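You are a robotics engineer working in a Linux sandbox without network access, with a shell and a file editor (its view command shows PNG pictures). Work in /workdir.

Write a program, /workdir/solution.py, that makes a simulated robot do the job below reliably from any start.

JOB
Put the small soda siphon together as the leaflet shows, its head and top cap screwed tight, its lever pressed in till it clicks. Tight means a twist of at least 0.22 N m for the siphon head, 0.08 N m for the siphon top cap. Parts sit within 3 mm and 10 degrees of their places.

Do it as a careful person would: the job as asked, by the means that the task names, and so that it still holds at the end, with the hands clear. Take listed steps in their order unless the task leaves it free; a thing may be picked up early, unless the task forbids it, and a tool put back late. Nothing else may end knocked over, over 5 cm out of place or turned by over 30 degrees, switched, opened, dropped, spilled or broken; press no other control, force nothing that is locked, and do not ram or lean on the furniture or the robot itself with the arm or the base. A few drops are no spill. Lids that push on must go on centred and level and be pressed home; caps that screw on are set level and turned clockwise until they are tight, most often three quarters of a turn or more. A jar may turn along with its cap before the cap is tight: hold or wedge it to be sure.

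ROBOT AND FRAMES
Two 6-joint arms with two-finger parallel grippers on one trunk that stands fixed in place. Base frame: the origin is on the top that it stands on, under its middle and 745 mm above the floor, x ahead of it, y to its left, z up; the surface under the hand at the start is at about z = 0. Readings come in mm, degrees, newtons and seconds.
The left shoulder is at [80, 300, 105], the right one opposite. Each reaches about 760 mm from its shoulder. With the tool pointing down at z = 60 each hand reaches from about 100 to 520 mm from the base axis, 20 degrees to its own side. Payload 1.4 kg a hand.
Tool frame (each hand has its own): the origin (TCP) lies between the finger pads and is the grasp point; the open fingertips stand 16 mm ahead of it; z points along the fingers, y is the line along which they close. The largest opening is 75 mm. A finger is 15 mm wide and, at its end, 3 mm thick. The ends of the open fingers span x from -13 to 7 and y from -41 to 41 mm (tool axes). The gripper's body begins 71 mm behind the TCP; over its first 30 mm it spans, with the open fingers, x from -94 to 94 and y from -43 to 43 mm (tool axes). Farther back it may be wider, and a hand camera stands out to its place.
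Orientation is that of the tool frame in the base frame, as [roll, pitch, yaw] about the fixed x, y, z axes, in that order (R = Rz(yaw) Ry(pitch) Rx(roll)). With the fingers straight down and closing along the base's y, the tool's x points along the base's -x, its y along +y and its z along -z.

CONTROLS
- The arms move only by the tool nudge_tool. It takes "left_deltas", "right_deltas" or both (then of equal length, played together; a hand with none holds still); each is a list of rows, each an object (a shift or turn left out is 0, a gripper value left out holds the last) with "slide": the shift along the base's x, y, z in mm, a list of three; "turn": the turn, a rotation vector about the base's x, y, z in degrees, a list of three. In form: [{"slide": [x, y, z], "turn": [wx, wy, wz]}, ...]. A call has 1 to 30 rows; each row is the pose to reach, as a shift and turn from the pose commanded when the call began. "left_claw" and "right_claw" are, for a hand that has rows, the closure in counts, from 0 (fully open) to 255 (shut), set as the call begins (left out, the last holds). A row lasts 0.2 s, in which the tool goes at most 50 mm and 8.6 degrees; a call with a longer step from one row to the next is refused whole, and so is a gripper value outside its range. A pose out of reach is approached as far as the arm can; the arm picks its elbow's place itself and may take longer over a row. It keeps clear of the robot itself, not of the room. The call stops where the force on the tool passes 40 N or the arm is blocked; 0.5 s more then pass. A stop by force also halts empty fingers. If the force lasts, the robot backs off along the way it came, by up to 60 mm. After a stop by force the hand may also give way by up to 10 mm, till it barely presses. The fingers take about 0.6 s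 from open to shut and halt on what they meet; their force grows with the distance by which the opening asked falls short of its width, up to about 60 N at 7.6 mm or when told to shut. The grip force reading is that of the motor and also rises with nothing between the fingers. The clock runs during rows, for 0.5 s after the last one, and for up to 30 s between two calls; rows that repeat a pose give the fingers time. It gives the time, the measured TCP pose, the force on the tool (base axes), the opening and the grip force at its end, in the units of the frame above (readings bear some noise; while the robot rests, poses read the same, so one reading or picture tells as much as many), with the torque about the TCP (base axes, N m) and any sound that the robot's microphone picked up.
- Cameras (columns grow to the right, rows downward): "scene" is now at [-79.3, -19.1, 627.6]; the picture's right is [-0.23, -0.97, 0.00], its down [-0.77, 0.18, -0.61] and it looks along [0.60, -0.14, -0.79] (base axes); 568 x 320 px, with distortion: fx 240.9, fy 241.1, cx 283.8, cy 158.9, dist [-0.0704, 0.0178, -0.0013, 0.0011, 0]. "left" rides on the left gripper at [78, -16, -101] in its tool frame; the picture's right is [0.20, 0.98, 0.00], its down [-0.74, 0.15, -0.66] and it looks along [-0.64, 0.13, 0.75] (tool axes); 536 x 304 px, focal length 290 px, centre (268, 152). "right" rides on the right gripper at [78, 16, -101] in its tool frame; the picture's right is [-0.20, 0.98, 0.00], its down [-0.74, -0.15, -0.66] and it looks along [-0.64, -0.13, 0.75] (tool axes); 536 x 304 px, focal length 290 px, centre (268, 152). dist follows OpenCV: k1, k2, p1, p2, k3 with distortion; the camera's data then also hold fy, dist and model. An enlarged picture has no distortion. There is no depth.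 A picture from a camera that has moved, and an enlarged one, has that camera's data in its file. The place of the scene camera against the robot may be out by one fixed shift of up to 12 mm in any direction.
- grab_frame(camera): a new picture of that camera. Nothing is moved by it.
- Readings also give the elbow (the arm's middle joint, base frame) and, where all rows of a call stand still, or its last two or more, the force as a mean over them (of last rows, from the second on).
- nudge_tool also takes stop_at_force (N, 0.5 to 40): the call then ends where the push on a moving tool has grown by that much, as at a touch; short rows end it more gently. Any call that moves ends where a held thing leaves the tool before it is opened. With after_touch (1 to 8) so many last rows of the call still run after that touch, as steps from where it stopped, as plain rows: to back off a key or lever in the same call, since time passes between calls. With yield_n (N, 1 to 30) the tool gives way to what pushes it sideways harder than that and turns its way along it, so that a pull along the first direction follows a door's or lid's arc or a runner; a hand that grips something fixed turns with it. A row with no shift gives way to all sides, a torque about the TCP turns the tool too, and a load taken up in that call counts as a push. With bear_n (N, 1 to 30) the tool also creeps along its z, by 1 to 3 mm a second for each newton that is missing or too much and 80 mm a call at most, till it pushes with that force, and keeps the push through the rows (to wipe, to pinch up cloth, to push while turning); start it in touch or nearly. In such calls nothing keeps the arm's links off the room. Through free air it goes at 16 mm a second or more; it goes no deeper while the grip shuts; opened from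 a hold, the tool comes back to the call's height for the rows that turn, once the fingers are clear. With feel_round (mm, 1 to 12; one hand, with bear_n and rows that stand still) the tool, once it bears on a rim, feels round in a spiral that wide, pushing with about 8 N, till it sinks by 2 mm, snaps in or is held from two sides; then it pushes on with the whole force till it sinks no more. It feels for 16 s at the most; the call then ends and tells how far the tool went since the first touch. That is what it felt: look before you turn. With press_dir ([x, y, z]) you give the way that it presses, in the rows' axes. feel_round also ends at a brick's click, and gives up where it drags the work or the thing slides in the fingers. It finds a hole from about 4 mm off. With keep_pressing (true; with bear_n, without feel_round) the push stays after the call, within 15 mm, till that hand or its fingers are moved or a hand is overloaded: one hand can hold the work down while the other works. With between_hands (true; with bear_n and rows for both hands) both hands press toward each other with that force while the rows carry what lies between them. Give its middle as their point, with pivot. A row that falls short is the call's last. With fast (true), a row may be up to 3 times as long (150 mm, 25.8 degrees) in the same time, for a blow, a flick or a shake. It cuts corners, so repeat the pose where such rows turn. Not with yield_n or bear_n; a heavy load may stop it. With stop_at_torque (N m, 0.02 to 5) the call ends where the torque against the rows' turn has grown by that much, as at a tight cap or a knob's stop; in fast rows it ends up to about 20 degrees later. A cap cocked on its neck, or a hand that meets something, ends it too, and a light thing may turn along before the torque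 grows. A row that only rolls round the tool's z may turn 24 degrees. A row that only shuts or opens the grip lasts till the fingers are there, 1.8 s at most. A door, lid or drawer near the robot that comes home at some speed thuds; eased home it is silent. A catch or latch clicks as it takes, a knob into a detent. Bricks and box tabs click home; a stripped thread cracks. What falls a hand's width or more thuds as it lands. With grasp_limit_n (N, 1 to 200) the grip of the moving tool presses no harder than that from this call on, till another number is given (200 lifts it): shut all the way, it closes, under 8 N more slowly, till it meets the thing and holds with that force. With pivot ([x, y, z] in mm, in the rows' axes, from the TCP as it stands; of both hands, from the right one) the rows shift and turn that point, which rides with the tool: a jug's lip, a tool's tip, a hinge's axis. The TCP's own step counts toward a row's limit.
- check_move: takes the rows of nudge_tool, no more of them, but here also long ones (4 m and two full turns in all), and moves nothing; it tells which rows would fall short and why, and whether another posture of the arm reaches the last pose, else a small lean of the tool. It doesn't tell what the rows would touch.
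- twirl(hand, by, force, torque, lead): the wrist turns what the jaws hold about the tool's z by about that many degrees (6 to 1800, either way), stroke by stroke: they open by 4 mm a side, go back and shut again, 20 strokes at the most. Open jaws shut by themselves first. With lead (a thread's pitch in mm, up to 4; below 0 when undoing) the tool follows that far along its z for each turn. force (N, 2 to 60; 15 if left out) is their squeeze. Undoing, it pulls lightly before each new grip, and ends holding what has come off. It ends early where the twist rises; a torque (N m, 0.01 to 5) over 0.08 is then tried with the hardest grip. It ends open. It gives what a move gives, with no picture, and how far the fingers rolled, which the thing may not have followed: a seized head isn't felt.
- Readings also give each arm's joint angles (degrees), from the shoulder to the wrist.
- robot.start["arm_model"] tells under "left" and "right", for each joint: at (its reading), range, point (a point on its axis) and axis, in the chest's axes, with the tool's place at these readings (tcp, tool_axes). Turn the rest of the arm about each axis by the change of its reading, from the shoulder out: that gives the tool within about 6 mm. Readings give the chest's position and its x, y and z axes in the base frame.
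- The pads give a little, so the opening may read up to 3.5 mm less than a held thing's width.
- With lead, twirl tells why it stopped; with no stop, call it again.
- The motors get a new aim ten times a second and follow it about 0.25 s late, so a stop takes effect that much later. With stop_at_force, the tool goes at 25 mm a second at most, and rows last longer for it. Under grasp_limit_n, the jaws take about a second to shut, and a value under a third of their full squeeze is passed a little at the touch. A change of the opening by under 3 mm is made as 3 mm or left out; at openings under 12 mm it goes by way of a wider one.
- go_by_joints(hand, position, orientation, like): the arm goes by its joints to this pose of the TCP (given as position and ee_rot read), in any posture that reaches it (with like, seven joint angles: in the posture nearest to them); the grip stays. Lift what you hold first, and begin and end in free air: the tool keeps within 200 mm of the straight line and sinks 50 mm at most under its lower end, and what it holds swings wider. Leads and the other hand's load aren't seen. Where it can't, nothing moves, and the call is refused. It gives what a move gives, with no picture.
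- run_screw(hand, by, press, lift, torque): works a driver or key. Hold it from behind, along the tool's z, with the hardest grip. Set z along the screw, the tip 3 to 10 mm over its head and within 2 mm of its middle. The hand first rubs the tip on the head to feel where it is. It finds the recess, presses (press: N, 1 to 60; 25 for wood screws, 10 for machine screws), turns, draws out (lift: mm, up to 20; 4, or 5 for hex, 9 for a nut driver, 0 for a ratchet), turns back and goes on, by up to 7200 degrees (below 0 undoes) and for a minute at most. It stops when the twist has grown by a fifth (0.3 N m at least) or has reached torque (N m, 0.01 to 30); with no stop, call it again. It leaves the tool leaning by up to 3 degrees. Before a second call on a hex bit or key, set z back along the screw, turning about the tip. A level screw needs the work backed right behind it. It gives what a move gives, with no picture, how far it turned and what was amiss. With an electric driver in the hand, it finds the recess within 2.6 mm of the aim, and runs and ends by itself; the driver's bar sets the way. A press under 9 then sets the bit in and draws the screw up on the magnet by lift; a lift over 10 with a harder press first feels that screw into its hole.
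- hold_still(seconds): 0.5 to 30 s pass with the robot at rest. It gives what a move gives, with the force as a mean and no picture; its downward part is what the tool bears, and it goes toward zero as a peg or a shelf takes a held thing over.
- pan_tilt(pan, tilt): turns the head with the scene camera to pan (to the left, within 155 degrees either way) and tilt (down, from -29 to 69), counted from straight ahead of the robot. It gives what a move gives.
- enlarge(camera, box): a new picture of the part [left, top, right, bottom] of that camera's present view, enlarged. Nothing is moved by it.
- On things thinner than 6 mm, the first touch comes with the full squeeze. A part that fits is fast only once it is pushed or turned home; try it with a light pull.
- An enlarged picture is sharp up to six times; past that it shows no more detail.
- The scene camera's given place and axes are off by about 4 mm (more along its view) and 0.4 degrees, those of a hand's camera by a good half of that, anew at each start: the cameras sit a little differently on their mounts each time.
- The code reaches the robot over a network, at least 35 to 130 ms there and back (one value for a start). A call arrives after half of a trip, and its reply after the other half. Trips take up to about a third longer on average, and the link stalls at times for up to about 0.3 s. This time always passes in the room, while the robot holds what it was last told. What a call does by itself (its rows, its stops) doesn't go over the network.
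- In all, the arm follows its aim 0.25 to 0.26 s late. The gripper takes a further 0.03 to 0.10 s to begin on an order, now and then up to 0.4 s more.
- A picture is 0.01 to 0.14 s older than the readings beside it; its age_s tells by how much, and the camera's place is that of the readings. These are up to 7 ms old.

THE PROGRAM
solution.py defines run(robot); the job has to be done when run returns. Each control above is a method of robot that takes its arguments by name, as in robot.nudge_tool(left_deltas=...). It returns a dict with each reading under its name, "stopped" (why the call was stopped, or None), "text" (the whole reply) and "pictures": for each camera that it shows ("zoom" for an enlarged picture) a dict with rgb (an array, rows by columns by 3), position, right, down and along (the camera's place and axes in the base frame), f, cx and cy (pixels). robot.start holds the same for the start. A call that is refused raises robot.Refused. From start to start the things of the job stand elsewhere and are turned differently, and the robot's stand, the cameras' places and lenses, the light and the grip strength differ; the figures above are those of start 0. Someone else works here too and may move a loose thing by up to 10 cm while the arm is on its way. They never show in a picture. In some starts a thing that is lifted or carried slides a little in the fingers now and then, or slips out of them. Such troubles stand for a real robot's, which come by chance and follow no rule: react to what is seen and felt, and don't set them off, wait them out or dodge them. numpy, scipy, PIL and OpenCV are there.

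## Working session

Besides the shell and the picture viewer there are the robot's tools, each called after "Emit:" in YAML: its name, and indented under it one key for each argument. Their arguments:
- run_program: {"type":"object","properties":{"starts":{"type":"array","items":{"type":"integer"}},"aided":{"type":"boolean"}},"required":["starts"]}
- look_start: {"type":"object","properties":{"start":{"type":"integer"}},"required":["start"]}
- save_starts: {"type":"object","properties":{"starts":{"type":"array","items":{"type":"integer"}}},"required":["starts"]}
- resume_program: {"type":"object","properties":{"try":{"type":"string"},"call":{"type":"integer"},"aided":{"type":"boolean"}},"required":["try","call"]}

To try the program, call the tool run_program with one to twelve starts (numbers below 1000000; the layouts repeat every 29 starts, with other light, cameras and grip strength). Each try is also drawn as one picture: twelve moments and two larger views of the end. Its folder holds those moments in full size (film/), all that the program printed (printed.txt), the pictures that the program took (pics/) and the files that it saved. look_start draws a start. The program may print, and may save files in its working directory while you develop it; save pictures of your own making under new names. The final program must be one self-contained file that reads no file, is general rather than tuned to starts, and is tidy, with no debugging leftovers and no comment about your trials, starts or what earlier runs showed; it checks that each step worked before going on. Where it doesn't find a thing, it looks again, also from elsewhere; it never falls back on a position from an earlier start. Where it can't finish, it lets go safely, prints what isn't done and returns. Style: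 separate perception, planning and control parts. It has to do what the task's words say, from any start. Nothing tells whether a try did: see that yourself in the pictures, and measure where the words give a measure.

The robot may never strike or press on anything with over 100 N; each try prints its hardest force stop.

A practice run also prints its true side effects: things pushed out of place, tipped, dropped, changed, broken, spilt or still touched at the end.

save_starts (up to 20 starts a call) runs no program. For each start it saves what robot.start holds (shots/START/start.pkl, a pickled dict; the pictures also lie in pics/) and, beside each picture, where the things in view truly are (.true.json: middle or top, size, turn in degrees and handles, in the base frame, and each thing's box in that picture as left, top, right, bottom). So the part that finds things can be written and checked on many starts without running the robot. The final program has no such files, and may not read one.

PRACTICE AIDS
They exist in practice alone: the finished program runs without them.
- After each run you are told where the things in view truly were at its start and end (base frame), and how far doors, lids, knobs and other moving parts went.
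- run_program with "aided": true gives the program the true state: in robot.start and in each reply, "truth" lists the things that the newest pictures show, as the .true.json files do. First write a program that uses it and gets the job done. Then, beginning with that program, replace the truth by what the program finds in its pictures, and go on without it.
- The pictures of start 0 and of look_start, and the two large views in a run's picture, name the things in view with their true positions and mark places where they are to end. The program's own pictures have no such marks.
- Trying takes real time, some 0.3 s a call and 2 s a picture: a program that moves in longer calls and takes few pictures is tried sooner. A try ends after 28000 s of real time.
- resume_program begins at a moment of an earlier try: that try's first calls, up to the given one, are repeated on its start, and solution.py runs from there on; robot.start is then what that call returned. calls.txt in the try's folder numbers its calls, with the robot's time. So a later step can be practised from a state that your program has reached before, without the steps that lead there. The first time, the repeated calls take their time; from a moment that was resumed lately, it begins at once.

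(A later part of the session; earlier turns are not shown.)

```bash
cd /workdir && cat src/f_sight.py src/g_collide.py src/h_plan.py
```

```text
# =====================================================================================
# Perception: taking pictures and measuring in them
# =====================================================================================

def corners_of(balls):
    """Points that span some balls."""
    return (balls[:, None, :3] + balls[:, None, 3:] * np.vstack([np.eye(3), -np.eye(3)])).reshape(-1, 3)


class Eyes:
    """The three cameras. A hand's camera is placed by the calibration and by the look of its own fingers."""

    def __init__(self, link, hands, calibration, world):
        self.link, self.hands, self.calibration, self.world = link, hands, calibration, world
        self.whole = {name: View(picture) for name, picture in link.readings['pictures'].items()}
        self.given = {side: inv(link.poses[side]) @ self.whole[side].frame for side in SIDES}
        self.mounts = dict(self.given)
        self.drift = {name: np.zeros(3) for name in self.whole}

    def measure_mount(self, hand):
        """Find a camera's place on its hand from the open fingers. Tells whether they were seen well."""
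        view = View(self.link.call('grab_frame', camera=hand.side)['pictures'][hand.side])
        self.given[hand.side] = view.frame = inv(self.link.poses[hand.side]) @ view.frame
        shape = finger_shape(hand.opening, edges=True)
        shape.middle = view.eye
        fits = [refine([view], shape, pose(start), np.eye(4), stiffness(2.5, 0.2, 0.2), (12, 8, 5, 3, 2, 1.5))
                for start in [(0, 0, 0), (3, 0, 3), (-3, 0, -3), (3, 0, -3), (-3, 0, 3)]]
        best = max(fits, key=lambda fit: fit.score)
        if best.score > 0.7:
            self.mounts[hand.side] = inv(best.T) @ view.frame
        return best.score > 0.7

    def camera(self, name):
        """A camera as it stands now, for working out what it would show."""
        if name in SIDES:
            self.whole[name].frame = self.hands[name].pose @ self.mounts[name]
        return self.whole[name]

    def picture(self, name, points=None, margin=0.0):
        """A new view, enlarged to show the points with a margin of so many millimetres."""
        box = None
        if points is not None:
            camera = self.camera(name)
            pixels = camera.project(points)
            scale = camera.scale(np.mean(points, 0))
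            half = (pixels.max(0) - pixels.min(0)) / 2 + margin * scale
            half = camera.size / 2 * np.clip(np.max(2 * half / camera.size), max(scale, 1.0) / 6, 1)
            middle = np.clip((pixels.max(0) + pixels.min(0)) / 2, half, camera.size - half)
            if half[0] < 0.45 * camera.size[0]:
                box = [round(float(v), 1) for v in np.clip(np.r_[middle - half, middle + half], 0, np.tile(camera.size, 2))]
        reply = self.link.call('enlarge', camera=name, box=box) if box else self.link.call('grab_frame', camera=name)
        view = View(reply['pictures']['zoom' if box else name])
        if name in SIDES:
            self.link.poses[name] = view.frame @ inv(self.given[name])
            view.frame = self.hands[name].pose @ self.mounts[name]
        elif not box:
            self.whole[name] = view
        view.covers = [(finger_shape(hand.opening), hand.pose) for hand in self.hands.values()
                       if points is None or norm(hand.pose[:3, 3] - np.mean(points, 0)) < 130 or hand.side == name]
        return view

    def sight(self, hand, thing, reach=None):
        """Find a thing on the table near where it was, with a hand's camera. Tells whether it was there."""
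        reach = thing.doubt + 4 + 2.5 * self.calibration.doubt(hand.side, hand.joints)[0] if reach is None else reach
        siphon = thing is self.world.bottle
        shape = self.world.siphon_shape() if siphon else thing.part.shape
        balls = self.world.balls_of(thing)
        balls = balls[balls[:, 2] > balls[:, 2].max() - 70]
        view = self.picture(hand.side, corners_of(balls), reach)
        if hand.load:
            view.covers.append((hand.load.shape, hand.pose @ hand.load.in_hand))
        unsure = thing.doubt > 5 and not thing.part.round
        guesses = [turned(thing.T, rot_z(turn), thing.middle) for turn in ((0, -8, 8, -16, 16) if unsure else (0,))]
        fit = locate([view], shape, guesses, reach, stiffness(reach, 4, 10))
        trace('sight ' + thing.name, view, [(shape, fit.T)], fit)
        if fit.score < (0.33 if thing.name == 'tube' else 0.5):
            return False
        before = hand.pose
        if thing.standing:
            middle = shape.middle + (12 * EZ if thing.name == 'tube' else 0)
            thing.landmark = None if thing.name == 'tube' else self.calibration.add(hand.side, hand.joints, fit, middle, thing.landmark)
        T = hand.pose @ inv(before) @ fit.T
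        if thing.landmark is not None:
            T = pose((*self.calibration.landmarks[thing.landmark]['place'], 0), rot_z(heading(T[:3, 0])))
            T[:2, 3] -= (T[:3, :3] @ shape.middle)[:2]
        thing.place(T, 1.0)
        return True

    def inspect(self, hand, reach=5.0):
        """Measure how a hand holds its load. Tells whether the load was seen."""
        thing, guess = hand.load, hand.pose @ hand.load.in_hand
        balls = moved_balls(guess, thing.part.balls)
        view = self.picture(hand.side, corners_of(balls[np.linalg.norm(balls[:, :3] - hand.pose[:3, 3], axis=1) < 75]), reach + 2)
        fit = self.fit_load(view, hand, reach)
        trace('inspect ' + thing.name, view, [(thing.shape, fit.T)], fit)
        if fit.score > 0.4:
            thing.in_hand = inv(hand.pose) @ fit.T
        return fit.score > 0.4

    @staticmethod
    def fit_load(view, hand, reach, covers=()):
        guess, across = hand.pose @ hand.load.in_hand, hand.pose[:3, 1]
        K = stiffness(reach, 1.5, 5, across, rise=0.8)
        turns = (0, -6, 6) if reach > 3 else (0,)
        return locate([view], hand.load.shape, [turned(guess, rot(across * turn), hand.pose[:3, 3]) for turn in turns], reach, K, covers)

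    def compare(self, name, hand, mouth, reach):
        """In one picture: how far a load's foot is off its reckoned place over the siphon. Gives that and its weight, or None."""
        siphon, load = self.world.siphon_shape().around(mouth * EZ), hand.load.shape.around((0, 0, 0))
        drift = self.drift[name]
        T, held = shifted(self.world.bottle.T, drift), shifted(hand.pose @ hand.load.in_hand, drift)
        centre = apply(T, siphon.middle)
        wide = 20.0 if name == 'scene' and not drift.any() else 5.0
        view = self.picture(name, [centre - 16 * EZ, held[:3, 3] + 16 * EZ], max(wide, reach))
        view.covers = [(shape, where if name == hand.side else shifted(where, drift)) for shape, where in view.covers]
        below = locate([view], siphon, [T], wide, stiffness(wide, 1, 3), [(load, held)] if wide < 10 else ())
        move = apply(below.T, siphon.middle) - centre
        guess, sight = shifted(held, move), unit(centre - view.eye)
        above = locate([view], load, [guess], reach, stiffness(reach, 1.5, 2, sight, rise=1.5), [(siphon, below.T)])
        trace(f'compare {name} {below.score:.2f}', view, [(siphon, below.T), (load, above.T)], above)
        if below.score < 0.45 or above.score < 0.4:
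            return None
        if name != hand.side:
            self.drift[name] = drift + move
        across = np.eye(3) - np.outer(sight, sight)
        spread = across @ (above.covariance[:3, :3] + below.covariance[:3, :3]) @ across * 4 + 0.15 ** 2 * np.eye(3)
        print('     bias', name, across @ (above.position - guess[:3, 3]), 'sight', sight, 'move', move, 'sd', np.sqrt(np.diag(spread)))
        return above.position - guess[:3, 3], across @ np.linalg.inv(spread) @ across

    def bias(self, hand, cameras, mouth, reach=4.0):
        """How far a load's foot is off its reckoned place over the siphon, by several cameras, and the standard error of that."""
        H, g = np.diag([reach ** -2, reach ** -2, 1.5 ** -2]), np.zeros(3)
        for name in cameras:
            seen = self.compare(name, hand, mouth, reach)
            if seen:
                H, g = H + seen[1], g + seen[1] @ seen[0]
        covariance = np.linalg.inv(H)
        return covariance @ g, math.sqrt(covariance[0, 0] + covariance[1, 1])


# =====================================================================================
# Planning: the arms as balls, the things round them as distance functions
# =====================================================================================

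LINK_BALLS = [
    [(0, 0, 60, 40), (0, 0, 110, 34), (0, 0, 160, 34), (0, 0, 210, 42), (0, 0, 264, 50)],
    [(-55, 0, 10, 48), (-60, 0, 60, 40), (-60, 0, 110, 32), (-60, 0, 155, 30), (-60, 0, 200, 32), (-60, 0, 245, 42)],
    [(-10, 0, 35, 30), (-55, 0, 40, 28), (-62, 0, 74, 40)],
    [(0, 0, 0, 33), (0, 0, 35, 31), (0, 0, 60, 30)],
]
FIRST_WRIST_BALL = len(LINK_BALLS[0]) + len(LINK_BALLS[1])
FIRST_HAND_BALL = sum(len(b) for b in LINK_BALLS)


def hand_balls(side, opening):
    """The gripper with its camera, in the tool's frame."""
    balls = [(x, y, -82, 20) for x in (-76, -44, -12) for y in (-26, 0, 26)]
    beside = -1 if side == 'left' else 1
    balls += [(x, beside * (x + 44) / 7.5, -112, r) for x, r in ((5, 14), (30, 13), (55, 13), (84, 20))]
    for s in (-1, 1):
        finger = [(x, 15, -55, 14) for x in (-79, -55, -30, -6)]
        finger += [(-47, 9, -38, 10), (-26, 9, -36, 11), (-3, 9, -36, 10), (-30, 5, -21, 7), (-15, 5, -20, 7), (0, 5, -20, 7)]
        finger += [(-17, 3, -6, 5), (-7, 3, -6, 5), (2, 3, -6, 5), (-10, 2, 4, 4), (3, 2, 4, 4), (-4, 1.5, 13, 2.5), (4.5, 1.5, 13, 2.5)]
        balls += [(x, s * (opening / 2 + y), z, r) for x, y, z, r in finger]
    return np.array(balls, float)


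def moved_balls(T, balls):
    return np.c_[apply(T, balls[:, :3]), balls[:, 3]]


def _turns(angles, axis):
    c, s = np.cos(np.radians(angles)), np.sin(np.radians(angles))
    i, j = (axis + 1) % 3, (axis + 2) % 3
    R = np.zeros((len(angles), 3, 3))
    R[:, axis, axis], R[:, i, i], R[:, j, j], R[:, i, j], R[:, j, i] = 1, c, c, -s, s
    return R


def arm_balls(model, joints, hand):
    """Centres (postures x balls x 3) and radii of an arm's balls, with those of its hand and load."""
    side, q = model.side, np.atleast_2d(joints) + model.offsets
    swing = _turns(q[:, 0], 2)
    R = [swing @ _turns(q[:, 1:k].sum(1), 1) for k in (2, 3, 4)]
    R.append(R[2] @ _turns(q[:, 4], 0) @ _turns(q[:, 5], 2))
    p = [ARM_BASE[side] + SHOULDER_OUT * swing[:, :, 0]]
    for turn, step in zip(R, ((0, 0, UPPER_ARM), (-60, 0, 245), (0, 0, WRIST_LINK), WRIST_TO_TCP)):
        p.append(p[-1] + turn @ np.array(step, float))
    groups = [np.array(b, float) for b in LINK_BALLS] + [moved_balls(model.tool, hand)]
    centres = [at[:, None] + b[:, :3] @ turn.transpose(0, 2, 1) for at, turn, b in zip(p, R + R[-1:], groups)]
    return apply(model.base, np.concatenate(centres, 1)), np.concatenate([b[:, 3] for b in groups])


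class Column:
    """An upright cylinder."""

    def __init__(self, at, radius, top, foot=-50.0):
        self.at, self.radius, self.top, self.foot = np.array(at[:2], float), radius, top, foot

    def distance(self, p):
        out = np.hypot(p[..., 0] - self.at[0], p[..., 1] - self.at[1]) - self.radius
        up = np.maximum(p[..., 2] - self.top, self.foot - p[..., 2])
        return np.where((out > 0) & (up > 0), np.hypot(out, up), np.maximum(out, up))


class Planes:
    """A convex solid, given by its faces' outward normals and offsets."""

    def __init__(self, planes, T=None):
        self.planes = np.array(planes, float).reshape(-1, 4) @ (np.eye(4) if T is None else inv(T))

    def distance(self, p):
        return (p @ self.planes[:, :3].T + self.planes[:, 3]).max(-1)


class Balls:
    def __init__(self, balls):
        balls = np.array(balls, float)
        self.centres, self.radii = balls[:, :3], balls[:, 3]

    def distance(self, p):
        flat = p.reshape(-1, 3)
        square = (flat * flat).sum(1)[:, None] - 2 * flat @ self.centres.T + (self.centres ** 2).sum(1)
        return (np.sqrt(np.maximum(square, 0)) - self.radii).min(1).reshape(p.shape[:-1])


TRUNK = [Column((0, 0), 48, 60), Balls([(-z / 8, 0, z, 32) for z in range(60, 660, 30)])]
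BASE_COLUMN = {side: Column(ARM_BASE[side], 50, 140) for side in SIDES}


def self_clearance(side, centres, radii):
    """How far an arm's wrist and hand stay from its own base and upper arm."""
    ends, sizes = centres[:, FIRST_WRIST_BALL + 1:], radii[FIRST_WRIST_BALL + 1:]
    upper = len(LINK_BALLS[0])
    between = np.linalg.norm(ends[:, :, None] - centres[:, None, :upper], axis=3) - radii[:upper]
    return (np.minimum(between.min(2), BASE_COLUMN[side].distance(ends)) - sizes).min(1)


class Space:
    """What one arm, with the balls of its hand and load, has to keep clear of. Obstacles come as (obstacle, margin)."""

    def __init__(self, model, hand, obstacles):
        self.model, self.hand, self.obstacles = model, hand, obstacles

    def gaps(self, joints):
        """For each posture and obstacle: the free distance beyond the margin. The arm itself is the last obstacle."""
        centres, radii = arm_balls(self.model, joints, self.hand)
        found = [(obstacle.distance(centres) - radii).min(1) - margin for obstacle, margin in self.obstacles]
        return np.stack(found + [self_clearance(self.model.side, centres, radii) - 8], 1)

    def clearance(self, joints):
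        return self.gaps(joints).min(1)


JOINT_SWEEP = np.array([8.0, 8.0, 7.0, 4.5, 3.5, 2.5])


def between_joints(a, b, step=14.0):
    n = max(1, math.ceil(norm((b - a) * JOINT_SWEEP) / step))
    return a + (b - a) * np.linspace(0, 1, n + 1)[:, None]


def plan_path(space, start, goal, margin, effort=500):
    """Corners of a path in the joints that keeps the margin, or near its ends as much as these do; None if there is none."""
    ends = np.array([start, goal])
    slack = np.minimum(space.gaps(ends), margin) - 2.0

    def free(a, b):
        q = between_joints(a, b)
        away = np.linalg.norm((q[:, None] - ends) * JOINT_SWEEP, axis=2)
        needed = np.minimum((slack + 0.08 * np.maximum(away - 20, 0)[:, :, None]).min(1), margin)
        return bool(np.all(space.gaps(q) >= needed))

    if free(start, goal):
        return [start, goal]
    rng = np.random.default_rng(int(abs(start.sum() * 100)))
    low, high = JOINT_LOW + 4, JOINT_HIGH - 4
    low[2] = 30.0
    trees = [([start], [-1]), ([goal], [-1])]

    def grow(tree, target, stride):
        nodes, parents = tree
        i = int(np.argmin(np.linalg.norm((np.array(nodes) - target) * JOINT_SWEEP, axis=1)))
        length = norm((target - nodes[i]) * JOINT_SWEEP)
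        new = target if length <= stride else nodes[i] + (target - nodes[i]) * stride / length
        if not free(nodes[i], new):
            return None
        nodes.append(new)
        parents.append(i)
        return new

    def branch(tree):
        nodes, parents = tree
        chain = [len(nodes) - 1]
        while parents[chain[-1]] >= 0:
            chain.append(parents[chain[-1]])
        return [nodes[i] for i in chain]

    for turn in range(effort):
        centre = start + (goal - start) * rng.random() + (0, -15, -10, 0, 0, 0)
        sample = np.clip(centre + rng.normal(size=6) * (15 + 0.12 * turn), low, high)
        new = grow(trees[turn % 2], sample, 260.0)
        if new is not None and grow(trees[1 - turn % 2], new, 1e9) is not None:
            path = branch(trees[0])[::-1] + branch(trees[1])[1:]
            for _ in range(25):
                dense = np.vstack([between_joints(a, b, 60.0)[:-1] for a, b in zip(path, path[1:])] + [goal])
                owner = np.concatenate([np.full(len(between_joints(a, b, 60.0)) - 1, k) for k, (a, b) in enumerate(zip(path, path[1:]))])
                i, j = np.sort(rng.integers(0, len(owner), 2))
                if owner[i] < owner[j] and free(dense[i], dense[j]):
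                    path = path[:owner[i] + 1] + [dense[i], dense[j]] + path[owner[j] + 1:]
            return path
    return None


# =====================================================================================
# Planning: grasps and postures
# =====================================================================================

TABLE = Planes([0, 0, 1, 0])


def grasp_pose(part, spin, lean):
    """The tool's pose in a part's frame."""
    rotation = hand_rotation(spin, lean)
    return pose(part.grip - rotation @ part.depth, rotation)


def backed(T, distance):
    """A tool pose drawn back from what it grips, along its fingers and, near the table, a little upward."""
    return shifted(T, distance * unit((0.4 if T[2, 3] < 120 else 0.0) * EZ - T[:3, 2]))


def open_width(part):
    return min(75.0, part.width + 22.0)


class Planner:
    """Chooses postures that the arms can reach and that keep clear of everything known."""

    def __init__(self, world, hands):
        self.world, self.hands = world, hands

    def arm_obstacle(self, hand, joints=None):
        centres, radii = arm_balls(hand.model, hand.joints if joints is None else joints, hand.balls())
        return Balls(np.c_[centres.reshape(-1, 3), np.tile(radii, len(centres))])

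    def space(self, hand, balls=None, ignore=(), other_arm=True, table=0.0):
        """The obstacles for a hand. Things named in ignore are left out."""
        obstacles = [(TABLE, table), (BASE_COLUMN[other(hand.side)], 5)] + [(solid, 5) for solid in TRUNK] + self.world.fixtures
        obstacles += [(Balls(self.world.balls_of(thing)), thing.doubt / 2) for thing in self.world.loose() if thing.name not in ignore]
        if self.world.stand is not None and 'stand' not in ignore:
            obstacles += [(Column(self.world.stand, 41, 13), 3), (Column(self.world.stand, 24, 51), 3)]
        if other_arm:
            obstacles.append((self.arm_obstacle(self.hands[other(hand.side)]), 10))
        return Space(hand.model, hand.balls() if balls is None else balls, obstacles)

    @staticmethod
    def rate(space, poses, least=4.0):
        """The smallest joint margin and the smallest clearance over some poses; None if one is out of reach."""
        joints = []
        for T in poses:
            joints.append(space.model.joints_for(T))
            if joint_margin(joints[-1]) < least:
                return None
        return min(map(joint_margin, joints)), float(space.clearance(np.array(joints)).min())

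    def matings(self, hand, part, in_hand, site, spins=None):
        """Seated poses of a held part on the bottle at the site, best first, each with its merit."""
        space = self.space(hand, hand_balls(hand.side, part.width + 8), ('bottle', part.name), other_arm=False)
        space.obstacles.append((Column(site, 35, 135), 0))
        found = []
        for spin in np.arange(0, 360, 10) if spins is None else spins:
            seat = pose((site[0], site[1], part.seat), rot_z(spin))
            tool = seat @ inv(in_hand)
            rating = self.rate(space, [shifted(tool, EZ * (part.entry - part.seat + 14)), tool])
            if rating and rating[1] > 4:
                aside = abs(wrap(heading(-tool[:3, 0] + tool[:3, 2]) - heading(tool[:3, 3] - ARM_BASE[hand.side])))
                found.append((min(rating[0], 15) + min(rating[1], 20) / 2 - aside / 30, seat))
        return sorted(found, key=lambda option: -option[0])

    def grasps(self, thing):
        """Tool poses in the part's frame that suit the way it lies, each with how much it is disliked."""
        part, up = thing.part, thing.T[2, :3]
        if thing.standing:
            spins = (0, 180) if part.name == 'lever' else np.arange(0, 360, 15)
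            leans = [(sign * lean, 1.5 * k + (6 if sign < 0 else 0)) for k, lean in enumerate(part.leans) for sign in (1, -1)]
        else:
            spins = (heading(up), heading(up) + 180)
            leans = [(lean, abs(abs(lean) - 65) / 10 + (3 if lean < 0 else 0)) for lean in range(-104, 105, 8)]
        return [(grasp_pose(part, spin, lean), lean, dislike) for spin in spins for lean, dislike in leans]

    def picks(self, thing, site, sides=SIDES):
        """Ways to pick a thing up so that it can be fitted at the site, best first: (merit, hand, tool pose in its frame)."""
        found = []
        for hand in (self.hands[side] for side in sides):
            balls = hand_balls(hand.side, open_width(thing.part))
            space, mating = self.space(hand, balls, (thing.name,), other_arm=False, table=-14), {}
            floor = Space(hand.model, balls, [(TABLE, 0)])
            for grasp, lean, dislike in self.grasps(thing):
                tool = thing.T @ grasp
                rating = self.rate(space, [tool, backed(tool, 50), shifted(tool, EZ * (60 if thing.name == 'tube' else 25))])
                if not rating or rating[1] < 5 or floor.gaps(hand.model.joints_for(tool))[0, 0] < -1:
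                    continue
                if lean not in mating:
                    mating[lean] = self.matings(hand, thing.part, inv(grasp), site)
                if mating[lean]:
                    aside = abs(hand.model.joints_for(tool)[5])
                    found.append((min(rating[0], 15) + min(rating[1], 25) / 2 + mating[lean][0][0] / 2 - dislike - aside / 40, hand, grasp))
        return sorted(found, key=lambda option: -option[0])

    def rests(self, hand, shun=None):
        """A posture out of the way, also of an obstacle to be shunned."""
        space = self.space(hand, other_arm=False)
        if shun is not None:
            space.obstacles.append((shun, 10))
        outward = 1 if hand.side == 'left' else -1
        postures = np.array([(outward * swing, shoulder, elbow, pitch, 0, 0) for swing in (10, -10, 30, 55, 80, -30)
                             for shoulder, elbow, pitch in ((-25, 90, 55), (-30, 75, 50), (-35, 110, 60))], float)
        return postures[np.argmax(np.minimum(space.clearance(postures), 55) - 0.5 * np.arange(len(postures)))]

    def lookouts(self, hand, point, blind, busy):
        """Postures from which a hand's camera sees a point from across a blind direction and past a busy arm, best first."""
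        space = self.space(hand, hand_balls(hand.side, 75), other_arm=False)
        space.obstacles.append((busy, 5))
        found = []
        for yaw in range(-180, 180, 15):
            for lean in (30, 45, 60):
                for distance in (185, 215):
                    rotation = hand_rotation(yaw, lean)
                    sight = hand_rotation(yaw, lean + 24)[:, 2]
                    tool = pose(point - distance * sight - rotation @ (78, 0, -101), rotation)
                    rating = self.rate(space, [tool])
                    if rating and rating[1] > 14:
                        clear = busy.distance(point - np.linspace(25, distance, 12)[:, None] * sight).min()
                        merit = 30 * abs(cross(direction(yaw), direction(blind))[2]) + min(rating[1], 35) / 3 + min(rating[0], 10) / 2
                        found.append((merit + min(clear, 12) - distance / 15 - abs(lean - 45) / 10, space.model.joints_for(tool)))
        return sorted(found, key=lambda option: -option[0])

    def holds(self, hand, site, busy):
        """Tool poses that hold the bottle by its body, clear of a busy arm and of the spout's sweep, best first."""
        space = self.space(hand, hand_balls(hand.side, 75), ('bottle',), other_arm=False, table=-8)
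        space.obstacles += [(busy, 0)]
        found = []
        for yaw in range(-180, 180, 10):
            rotation = hand_rotation(yaw, 90)
            tool = pose((site[0], site[1], 114) - rotation @ (0, 0, 9), rotation)
            rating = self.rate(space, [tool, shifted(tool, -45 * tool[:3, 2] + 6 * EZ)])
            if rating and rating[1] > 5:
                found.append((min(rating[0], 15) + min(space.gaps(space.model.joints_for(tool))[0, -2], 40) / 2, tool))
        return sorted(found, key=lambda option: -option[0])

    def sector(self, hand, tool, centre, space):
        """How far a tool pose can be turned about the upright through a centre, as the longest run (from, to) of turns, clockwise."""
        turns = np.arange(180, -181, -5)
        joints = [space.model.joints_for(turned(tool, rot_z(turn), centre)) for turn in turns]
        free = np.array([joint_margin(q) > 4 and space.clearance(q)[0] > 6 for q in joints])
        labels, count = ndimage.label(free)
        if not count:
            return 0, 0
        run = turns[labels == 1 + np.argmax(np.bincount(labels)[1:])]
        return run[0], run[-1]
```

```bash
cd /workdir && cat src/k_hand.py src/m_moves.py src/x_dev.py exp.py
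```

```text
# =====================================================================================
# Control: the link to the robot and the two hands
# =====================================================================================

class Trouble(Exception):
    """A step has gone wrong. It can be tried again after a new look."""


class Link:
    """The robot's tools, and the newest readings that they gave."""

    def __init__(self, robot):
        self.robot = robot
        self.note(robot.start)

    def note(self, reply):
        self.readings = reply
        self.poses = {side: read_pose(side, reply) for side in SIDES}

    def call(self, tool, **arguments):
        try:
            reply = getattr(self.robot, tool)(**arguments)
        except self.robot.Refused as refusal:
            raise Trouble(f'{tool} was refused: {refusal}') from None
        if 'clock' in reply:
            self.note(reply)
        return reply


def eased(costs):
    """Indices into a path, whose steps cost so many rows each, for rows that start and end gently."""
    total = np.cumsum(np.r_[0.0, costs])
    count = 1
    while True:
        k = np.arange(count) + 0.75
        rates = np.minimum(1.0, np.minimum(k, k[::-1]) / 2.0)
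        if rates.sum() >= total[-1]:
            return np.interp(np.cumsum(rates) / rates.sum() * total[-1], total + 1e-9 * np.arange(len(total)), np.arange(len(total)))
        count += 1


class Hand:
    """An arm with its gripper. Poses are true ones, as far as the calibration knows; the aim is the joints' command."""

    PLAY = 0.11

    def __init__(self, link, model):
        self.link, self.model, self.side = link, model, model.side
        self.aim = self.read
        self.play = 0.0
        self.claw = 0
        self.load = None
        self.push, self.push_point, self.twist = np.zeros(3), np.zeros(3), 0.0

    @property
    def read(self):
        return inverse(self.side, self.link.poses[self.side])

    @property
    def joints(self):
        return self.read + (self.play, 0, 0, 0, 0, 0)

    @property
    def pose(self):
        return self.model.true_pose(self.joints)

    @property
    def opening(self):
        return self.link.readings[self.side + '_grip_width']

    @property
    def force(self):
        return np.array(self.link.readings[self.side + '_contact_force'], float)

    @property
    def torque(self):
        return np.array(self.link.readings[self.side + '_wrist_torque'], float)

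    @property
    def lag(self):
        """How far the TCP is from where its aim should hold it: large where something is in the way."""
        return self.link.poses[self.side][:3, 3] - forward(self.side, self.aim - self.lead(self.read))[:3, 3]

    def lead(self, joints):
        """How far the aim must be ahead of the soft joints for the hand's push and its twist about the upright."""
        if not self.push.any() and not self.twist:
            return np.zeros(6)
        return levers(self.side, joints, self.push_point) @ np.r_[self.push, 0, 0, self.twist] / JOINT_SPRING

    def exert(self, up=0.0, point=(0, 0, 0), twist=0.0):
        """From the next move on, push upward with so many newtons at a point of the tool's frame, and twist."""
        self.push, self.push_point, self.twist = up * EZ, np.array(point, float), twist

    def effort(self, point=(0, 0, 0), twisting=False):
        """The force with which a point of the tool's frame pushes on the room, and the twist, by the strain of the joints."""
        A = levers(self.side, self.read, point)[:, [0, 1, 2, 5] if twisting else [0, 1, 2]]
        strain = (self.aim - self.read) * JOINT_SPRING
        return np.linalg.lstsq(A / JOINT_FRICTION[:, None], strain / JOINT_FRICTION, rcond=None)[0]

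    def balls(self, opening=None):
        own = hand_balls(self.side, self.opening if opening is None else opening)
        return own if self.load is None else np.vstack([own, moved_balls(self.load.in_hand, self.load.part.balls)])

    def joints_for(self, T):
        joints = self.model.joints_for(T)
        if joint_margin(joints) < -1:
            raise Trouble(f'the {self.side} hand cannot reach its goal')
        return joints

    def send(self, aims, **options):
        """One call, with a row for each aim. Gives the reply."""
        start, before = forward(self.side, self.aim), self.read[0]
        rows = [{'slide': (T[:3, 3] - start[:3, 3]).tolist(), 'turn': rotvec(T[:3, :3] @ start[:3, :3].T).tolist()}
                for T in (forward(self.side, aim) for aim in aims)]
        reply = self.link.call('nudge_tool', **{self.side + '_deltas': rows}, **options)
        for swing in np.diff([before] + [aim[0] + before - self.aim[0] for aim in aims[:-1]] + [self.read[0]]):
            self.play = float(np.clip(self.play - swing, -self.PLAY, self.PLAY))
        self.aim = self.read if reply['stopped'] or 'bear_n' in options else aims[-1]
        return reply

    def follow(self, path, speed=36.0, turn=7.5, **options):
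        """Run through a dense path of aims at so many millimetres and degrees a row. Gives why it stopped, or None."""
        path = np.array(path)
        poses = [forward(self.side, aim) for aim in path]
        costs = np.array([max(np.divide(gap(a, b), (speed, turn))) for a, b in zip(poses, poses[1:])])
        costs = np.maximum(costs, np.abs(np.diff(path, axis=0)).max(1) / 10.0)
        calls = math.ceil(costs.sum() / 24 + 1e-6)
        ends = np.minimum(np.searchsorted(np.cumsum(costs), costs.sum() * np.arange(1, calls + 1) / calls) + 1, len(costs))
        for first, last in zip(np.r_[0, ends[:-1]], ends):
            at = first + eased(costs[first:last])
            stopped = self.send(np.stack([np.interp(at, np.arange(len(path)), q) for q in path.T], 1), **options)['stopped']
            if stopped:
                return stopped
        return None

    def require(self, stopped):
        if stopped:
            raise Trouble(f'the {self.side} hand was stopped: {stopped}')

    def travel(self, corners, speed=36.0):
        """Follow a planned path through free air."""
        path = np.vstack([between_joints(a, b, 8.0)[1:] for a, b in zip(corners, corners[1:])])
        self.require(self.follow([self.aim] + [joints + self.lead(joints) for joints in path], speed))
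        if norm(self.lag) > 9:
            self.send([self.aim])
        if norm(self.lag) > 9:
            self.aim = self.read
            raise Trouble(f'the {self.side} hand fell short of its goal')

    def sweep(self, poses, keep_lag=False, **options):
        """Go through closely spaced poses. The joints' present lag is kept, or fades out."""
        lag = self.aim - self.joints - self.lead(self.joints)
        fade = np.ones(len(poses)) if keep_lag else np.linspace(1, 0, len(poses) + 1)[1:]
        path = [self.joints_for(T) for T in poses]
        return self.follow([self.aim] + [q + self.lead(q) + lag * share for q, share in zip(path, fade)], **options)

    def line(self, goal, speed=12.0, keep_lag=False):
        start = self.pose
        count = 1 + int(max(np.divide(gap(start, goal), (5.0, 2.0))))
        self.require(self.sweep([blend(start, goal, (k + 1) / count) for k in range(count)], keep_lag, speed=speed, turn=5.0))

    def correct(self, goal, gain=1.0):
        self.require(self.send([self.aim + gain * (self.joints_for(goal) - self.joints)])['stopped'])

    def miss(self, goal, point=(0, 0, 0)):
        """From a point of the tool's frame to where it would be with the hand at the goal."""
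        return apply(goal, point) - apply(self.pose, point)

    def reach(self, goal, point=(0, 0, 0), across=0.6, rise=1.0, tries=5, speed=12.0):
        """Go to a pose in a straight line, and creep till a point of the tool's frame is that near to its place."""
        if max(np.divide(gap(self.pose, goal), (4.0, 2.0))) > 1:
            self.line(goal, speed)
        for attempt in range(tries):
            miss = self.miss(goal, point)
            if norm(miss[:2]) <= across and abs(miss[2]) <= rise and gap(self.pose, goal)[1] < 0.8:
                break
            if norm(self.lag) > 7:
                raise Trouble(f'the {self.side} hand is held back')
            self.correct(goal, 1.0 if attempt < 2 else 0.75)

    def set_claw(self, counts, **options):
        self.claw = counts
        return self.send([self.aim], **{self.side + '_claw': counts}, **options)

    def relax(self):
        """Stop pushing, and stay."""
        self.exert()
        self.line(self.pose, 8.0)

    def open(self, width=75.0):
        self.load = None
        self.exert()
        self.set_claw(int(round(255 * (1 - min(width, 75.0) / 75.0))), grasp_limit_n=200)

    def close(self, force):
        """Shut the fingers with that force, and wait till they rest. Gives the opening."""
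        self.set_claw(255, grasp_limit_n=force)
        for _ in range(4):
            before = self.opening
            self.send([self.aim])
            if abs(self.opening - before) < 0.5:
                break
        return self.opening


# =====================================================================================
# Control: moving through the room, picking up and putting down
# =====================================================================================

class Mover:
    """The two arms at work among the things."""

    def __init__(self, robot):
        self.link = Link(robot)
        self.world = World()
        self.calibration = Calibration()
        self.hands = {side: Hand(self.link, self.calibration.models[side]) for side in SIDES}
        self.eyes = Eyes(self.link, self.hands, self.calibration, self.world)
        self.planner = Planner(self.world, self.hands)

    def partner(self, hand):
        return self.hands[other(hand.side)]

    def rise(self, hand, height=285.0):
        """Straight up from whatever is between the fingers, leaning no more than the wrist needs."""
        start, lean, poses = hand.pose, 0.0, []
        axis = direction(heading(start[:3, 3] - ARM_BASE[hand.side]) - 90)
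        for z in np.arange(start[2, 3] + 5, height, 5.0):
            while True:
                T = pose((*start[:2, 3], z), rot(axis * lean) @ start[:3, :3])
                if joint_margin(hand.model.joints_for(T)) > 3 or lean > 60:
                    break
                lean += 0.5
            poses.append(T)
        if poses:
            hand.require(hand.sweep(poses, speed=25.0))

    def go(self, hand, goal, ignore=(), margin=22.0, speed=36.0):
        """Take an arm to a posture on a free path. The other arm makes way if it has to."""
        partner = self.partner(hand)
        if partner.load is None and self.planner.space(hand, ignore=ignore).gaps(goal)[0, -2] < 12:
            self.rest(partner, self.planner.arm_obstacle(hand, goal))
        for wanted in (margin, margin / 2):
            path = plan_path(self.planner.space(hand, ignore=ignore), hand.joints, goal, wanted)
            if path is not None:
                return hand.travel(path, speed)
        raise Trouble(f'no free path for the {hand.side} arm')

    def rest(self, hand, shun=None):
        goal = self.planner.rests(hand, shun)
        if np.abs(goal - hand.joints).max() > 4:
            path = plan_path(self.planner.space(hand), hand.joints, goal, 22.0) or plan_path(self.planner.space(hand), hand.joints, goal, 8.0)
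            if path is None:
                raise Trouble(f'the {hand.side} arm cannot get out of the way')
            hand.travel(path)

    def pick(self, thing, site, sides=SIDES):
        """Pick a thing up from the table in a way that suits its place in the siphon. Gives the hand."""
        part = thing.part
        for _ in range(4):
            options = self.planner.picks(thing, site, sides)
            if not options:
                raise Trouble(f'no way to grip the {thing.name}')
            merit, hand, grasp = options[0]
            print('pick', thing.name, hand.side, len(options), merit, hand.model.joints_for(thing.T @ grasp))
            hand.open(75)
            self.go(hand, hand.joints_for(backed(thing.T @ grasp, 70 if part.name == 'bottle' else 50)))
            planned = thing.T
            if not self.eyes.sight(hand, thing):
                raise Trouble(f'the {thing.name} is not where it was')
            if np.all(np.less(gap(planned, thing.T), (25, 20))):
                break
        hand.open(open_width(part))
        hand.line(backed(thing.T @ grasp, 45 if part.name == 'bottle' else 22))
        if not self.eyes.sight(hand, thing, 5):
            raise Trouble(f'the {thing.name} is not where it was')
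        hand.reach(thing.T @ grasp, part.depth, across=0.7, rise=0.7, speed=8)
        state(hand, 'at grasp')
        in_hand = inv(hand.pose) @ thing.T
        if part.name == 'seal':
            hand.open(24.5)
            hand.send([hand.aim])
            opening = hand.opening
            in_hand = in_hand @ pose(rotation=rot_z(heading(in_hand[1, :3]) - 90))
            thing.shape = Squashed(part.shape, opening / part.width)
        else:
            opening = hand.close(part.squeeze)
        state(hand, 'closed')
        if not part.width - 5 < opening < part.width + 3:
            hand.open(open_width(part))
            hand.line(backed(hand.pose, 40))
            raise Trouble(f'the grip on the {thing.name} failed')
        thing.in_hand = shifted(in_hand, -EY * apply(in_hand, part.grip)[1])
        hand.load, thing.T, thing.landmark = thing, None, None
        hand.exert(part.weight, apply(thing.in_hand, part.centre))
        hand.line(shifted(hand.pose, EZ * (60 if part.name == 'tube' else 25)), speed=8)
        state(hand, 'lifted')
        self.eyes.inspect(hand)
        return hand


class Mating:
    """A held part on its way into the siphon: heights are those of its foot."""

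    def __init__(self, mover, hand, seat):
        self.mover, self.hand, self.thing, self.part, self.rotation = mover, hand, hand.load, hand.load.part, seat[:3, :3]
        self.bottle, self.eyes = mover.world.bottle, mover.eyes
        self.bias = np.zeros(3)

    def tool(self, height):
        return pose(self.bottle.T[:3, 3] + height * EZ - self.bias, self.rotation) @ inv(self.thing.in_hand)

    @property
    def foot(self):
        return (self.hand.pose @ self.thing.in_hand)[:3, 3] + self.bias - self.bottle.T[:3, 3]

    def hover(self, height, across=0.5):
        self.hand.reach(self.tool(height), self.thing.in_hand[:3, 3], across=across)

    def measure(self, cameras, reach=4.0):
        self.bias, error = self.eyes.bias(self.hand, cameras, self.part.entry, reach)
        print('  foot', self.foot, 'bias', self.bias, 'error', error)
        return error

    def straighten(self):
        """Put the measured offset of a long part's foot down to a slant in the fingers."""
        T = self.hand.pose @ self.thing.in_hand
        grip = apply(T, self.part.grip)
        self.thing.in_hand = inv(self.hand.pose) @ turned(T, align(T[:3, 3] - grip, T[:3, 3] + self.bias - grip), grip)
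        self.bias = self.bias * EZ


import pickle, os, builtins
np.set_printoptions(precision=2, suppress=True, linewidth=200)
_f = open('out.txt', 'w')
def print(*a, **k):
    builtins.print(*a, file=_f, flush=True, **k)
os.makedirs('tr', exist_ok=True); _n = [0]
def trace(tag, view, items, fit=None):
    _n[0] += 1; k = 1.5
    im = cv2.resize(view.rgb[..., ::-1], None, fx=k, fy=k, interpolation=cv2.INTER_CUBIC)
    for shape, T in items:
        e = Edges(view, shape, T, spacing=6)
        if len(e):
            for p in e.pixels(T)[0]: cv2.circle(im, tuple(int(v) for v in np.round(((p+.5)*k-.5)*16)), 14, (0,255,0), -1, cv2.LINE_AA, 4)
    text = f'{_n[0]} {tag}' + (f' {fit.score:.2f} n{fit.count:.0f}' if fit else '')
    cv2.putText(im, text, (3, 18), 0, 0.6, (0,255,255), 2); cv2.imwrite(f'tr/{_n[0]:03d}.jpg', im)
    pickle.dump(dict(tag=tag, rgb=view.rgb, frame=view.frame, f=view.f, centre=view.centre, dist=view.dist, poses=[T for _, T in items], covers=[T for _, T in view.covers], fit=fit and (fit.score, fit.T)), open(f'tr/{_n[0]:03d}.pkl', 'wb'))
    print('  #', text, *([fit.position, 'axis', np.degrees(fit.axis[:2])] if fit else []))
NAMES = {'bottle':'small siphon bottle','seal':'neck seal','tube':'dip tube','head':'siphon head','plunger':'valve plunger','lever':'siphon lever','spring':'valve spring','cap':'siphon top cap'}
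def state(hand, tag=''):
    r = hand.link.readings
    print(f'{tag} t{r["clock"]} {hand.side} p', hand.pose[:3,3], 'lag', hand.lag, 'E', hand.effort(twisting=True), 'F', hand.force, 'M', hand.torque, 'w', hand.opening, r[hand.side+'_grip_force'], r['stopped'] if 'stopped' in r else '', {k: v for k, v in r.items() if not k.startswith(('left', 'right', 'chest', 'head pan', 'clock', 'text', 'pictures', 'stopped', 'truth'))})
def truth_all(job):
    T = {}
    for pan in (25, -25):
        job.link.call('pan_tilt', pan=pan, tilt=55); T.update({t['name']: t for t in job.link.call('grab_frame', camera='scene')['truth']})
    return T
def truth_survey(job, wall):
    T = truth_all(job); w = job.world; w.fixtures = [(Planes(wall), 10)]
    for n, t in T.items():
        c = t['centre']; s = t['size']
        if 'leaflet' in n or 'box' in n:
            b = box(-s[0]/2, s[0]/2, -s[1]/2, s[1]/2, -50, s[2]); w.fixtures.append((Planes(b.planes, pose((c[0], c[1], 0), rot_z(t['yaw']))), 5))
        if 'stand' in n: w.stand = np.array(c)
    for n, full in NAMES.items():
        if full not in T: print('no truth', n); continue
        t = T[full]; c = np.array(t['centre']); th = w.things[n]; print(n, t)
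        if n == 'lever': R = rot_z(t['yaw']); th.place(pose(c - R @ (26.4, 0, 7), R), 4)
        elif n == 'head': th.place(pose(c - (0, 0, 13)), 4)
        else: th.place(pose((c[0], c[1], t['foot_top_z'][0])), 4)
    return T
_calls = [0]; _call = Link.call
def _counted(self, tool, **a):
    r = _call(self, tool, **a); _calls[0] += 1
    if r.get('sound') or r.get('heard') or 'hear' in r.get('text', '').lower() or 'sound' in r.get('text', '').lower(): print('  SOUND', _calls[0], [l for l in r['text'].split('\n') if 'hear' in l.lower() or 'sound' in l.lower()])
    return r
Link.call = _counted
def _cls(name): return globals()[name]
class _P(pickle.Pickler):
    def persistent_id(s, o):
        if isinstance(o, type) and globals().get(o.__name__) is o and o.__module__ == Link.__module__: return ('cls', o.__name__)
        if isinstance(o, Part): return ('part', o.name)
        if o is s.robot: return ('robot', 0)
class _U(pickle.Unpickler):
    def persistent_load(s, k): return globals()[k[1]] if k[0] == 'cls' else PARTS[k[1]] if k[0] == 'part' else s.robot
def checkpoint(m, tag, extra=None):
    m.link.call('hold_still', seconds=0.5)
    for v in m.eyes.whole.values(): v._tone = {}
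    with open(f'ck_{tag}.pkl', 'wb') as f:
        p = _P(f); p.robot = m.link.robot; p.dump((m, extra, _calls[0]))
    print('CHECKPOINT', tag, 'call', _calls[0])
def restore(robot, run, tag):
    import glob
    with open(glob.glob(f'/workdir/runs/{run}*/ck_{tag}.pkl')[0], 'rb') as f:
        u = _U(f); u.robot = robot; m, extra, _calls[0] = u.load()
    return m if extra is None else (m, extra)
def snap(m, name, point, size=25, tag='snap'):
    trace(tag, m.eyes.picture(name, [point - size * EZ, point + size * EZ], 5), [])
def upgrade(m):
    if not hasattr(m.eyes, 'drift'): m.eyes.drift = {name: np.zeros(3) for name in m.eyes.whole}
def tru(m, *names):
    T = {t['name']: t for t in m.link.call('grab_frame', camera='scene')['truth']}
    for n in names: print('TRUTH', T.get(NAMES[n], n))
def find_head(m):
    th = m.world.things['head']; c = th.T[:3, 3] + (0, 0, 13); S = th.part.shape.around((19.5, 0, 29.5))
    v = m.eyes.picture('scene', [c - 40 * EY, c + 40 * EY, c + 40 * EX, c - 40 * EX], 15)
    G = []
    for R in RESTS['head']:
        for yaw in range(0, 360, 15):
            T = pose(rotation=rot_z(yaw)) @ R; T[:2, 3] += (c - apply(T, S.middle))[:2]; G.append(T)
    f = locate([v], S, G, 20, stiffness(15, 1, 15), tries=8); trace('head', v, [(S, f.T)], f)
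    mid = apply(f.T, S.middle); T = shifted(f.T, c - mid); th.place(T, 6)
def start_job(robot, wall):
    m = Mover(robot)
    for h in m.hands.values(): m.rise(h); print(m.eyes.measure_mount(h), m.eyes.mounts[h.side][:3,3])
    for h in m.hands.values(): h.travel([h.joints, np.array([(55 if h.side=='left' else 0),-25,90,55,0,0.])])
    truth_survey(m, wall); m.link.call('pan_tilt',pan=0,tilt=55); m.eyes.picture('scene'); find_head(m)
    return m
def move_bottle(m, site):
    b=m.world.bottle
    real=m.planner.matings; m.planner.matings=lambda h,p,*a: [(0,None)] if p.name=='bottle' else real(h,p,*a)
    h=m.pick(b,site); del m.planner.matings
    B=h.pose@b.in_hand; print(B)
    goal=pose(site+EZ*25,upright(B,(0,0,0))[:3,:3])
    h.line(goal@inv(b.in_hand),speed=20); state(h,'carried'); assert m.eyes.inspect(h)
    for z in (5,0,-3):
        h.line(pose(site+EZ*z,goal[:3,:3])@inv(b.in_hand),speed=6); state(h,f'z{z}'); print((h.pose@b.in_hand)[:3,2:].T)
    h.relax(); state(h,'relaxed')
    b.place(upright(h.pose@b.in_hand,(0,0,0)),2); b.T[2,3]=0
    h.open(75); h.line(backed(h.pose,55)); assert m.eyes.sight(h,b); print(b.T)
def present(m, h, spins=None):
    w=m.world; b=w.bottle; th=h.load; part=th.part
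    M=Mating(m,h,m.planner.matings(h,part,th.in_hand,b.T[:3,3],spins)[0][1])
    m.go(h,h.joints_for(M.tool(part.entry+14)),ignore=('stand',) if part.name=='tube' else ())
    m.eyes.inspect(h)
    if part.name!='tube': m.eyes.sight(h,b)
    o=m.partner(h); P=b.T[:3,3]+EZ*(part.entry+3)
    L=m.planner.lookouts(o,P,0 if part.name=='tube' else heading(h.pose[:3,2]),m.planner.arm_obstacle(h,np.array([h.joints_for(M.tool(z)) for z in np.linspace(part.entry+14,part.seat,4)]))); print(len(L),L[0])
    o.open(75); m.go(o,L[0][1]); assert m.eyes.sight(o,b)
    M.cams=[o.side,'scene'] if part.name=='tube' else [h.side,o.side]
    M.hover(part.entry+8)
    if part.name=='tube': M.measure(M.cams,12); M.straighten(); M.hover(part.entry+6)
    M.measure(M.cams); M.hover(part.entry+2.5,.3); M.measure(M.cams)
    if norm(M.foot[:2])>.5: M.hover(part.entry+2,.3)
    return M
def lower(m, M, heights, look=True):
    h=M.hand; P=m.world.bottle.T[:3,3]+EZ*M.part.entry
    for z in heights:
        h.line(M.tool(z),keep_lag=True); state(h,f'z{z}'); print('   foot',M.foot)
        if look: snap(m,other(h.side),P,24,f'z{z}')
        if h.lag[2]>7: break
def let_go(m, M, width=None):
    h=M.hand; th=M.thing
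    h.relax(); h.open(width or open_width(M.part)); th.shape=th.part.shape; h.line(backed(h.pose,30))
    m.world.fitted[th.name]=pose((0,0,M.part.seat),m.world.bottle.T[:3,:3].T@M.rotation)
    m.eyes.sight(h,m.world.bottle,5); tru(m,th.name,'bottle')
_log = open('log.pkl', 'wb'); _send = Hand.send
def _logged(self, aims, **o):
    a0, q0 = self.aim, self.read; r = _send(self, aims, **o)
    pickle.dump(dict(side=self.side, a0=a0, q0=q0, aims=np.array(aims), q=self.read, F=self.force, M=self.torque, load=self.load and self.load.name, stopped=r['stopped'], o=o, w=self.opening, t=r['clock']), _log); _log.flush()
    return r
Hand.send = _logged
def hold(m, o, busy):
    b=m.world.bottle
    H=m.planner.holds(o,b.T[:3,3],busy); print('holds',[(round(a),round(heading(T[:3,2]))) for a,T in H])
    G=inv(b.T)@H[0][1]; o.open(75)
    m.go(o,o.joints_for(shifted(b.T@G,-55*(b.T@G)[:3,2]+8*EZ)))
    m.eyes.sight(o,b); o.reach(b.T@G,speed=8,across=.5); state(o,'holder there'); print(o.close(40)); o.relax(); state(o,'holding')
def tz(m,name):
    T = {t['name']: t for t in m.link.call('grab_frame', camera='scene')['truth']}
    t=T.get(NAMES[name]); bb=T.get(NAMES['bottle']); print('      T',t and (t['centre'],t['yaw'],t['tilt'],t['foot_top_z']),bb and (bb['centre'],bb['yaw'],bb['tilt']))
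def arc(h,T0,c,a0,a1,pitch=0,**o):
    n=int(abs(a1-a0)/2)+1
    return h.sweep([shifted(turned(T0,rot_z(a),c),EZ*pitch*a/360) for a in np.linspace(a0,a1,n+1)[1:]],**o)
def spin_of(h,T0): return rotvec(h.pose[:3,:3]@T0[:3,:3].T)[2]
def run(robot):
    m,(M,y0)=restore(robot,'021','h'); w=m.world; b=w.bottle; h=M.hand; o=m.partner(h); P=b.T[:3,3]+EZ*185
    w.fitted['head'][2,3]=173
    def tool(yaw): return pose(b.T[:3,3]+EZ*w.fitted['head'][2,3])@grasp_pose(M.part,yaw,45)
    now=y0-55; done=False
    for k in range(9,17):
        c=b.T[:3,3]; arc(h,tool(now),c,0,y0+55-now,turn=7); now=y0+55
        h.reach(tool(now)); print('close',h.close(50)); T=h.pose; c=apply(T,M.part.depth); h.exert(-1.5,M.part.depth)
        checkpoint(m,f'g{k}',(M,y0))
        for t in range(0,-110,-11):
            arc(h,T,c,t,t-11,pitch=3,turn=3); state(h,f'turn {t-11} {spin_of(h,T):.1f}')
            if spin_of(h,T)-(t-11)>3.5: done=True; break
        tz(m,'head')
        if done: break
        now+=spin_of(h,T); w.fitted['head']=pose((0,0,spin_of(h,T)/360*3),rot_z(spin_of(h,T)))@w.fitted['head']
        h.relax(); h.open(40)
    h.relax(); h.open(40); snap(m,o.side,P,24); tz(m,'head')
    checkpoint(m,'h',(M,y0))
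```

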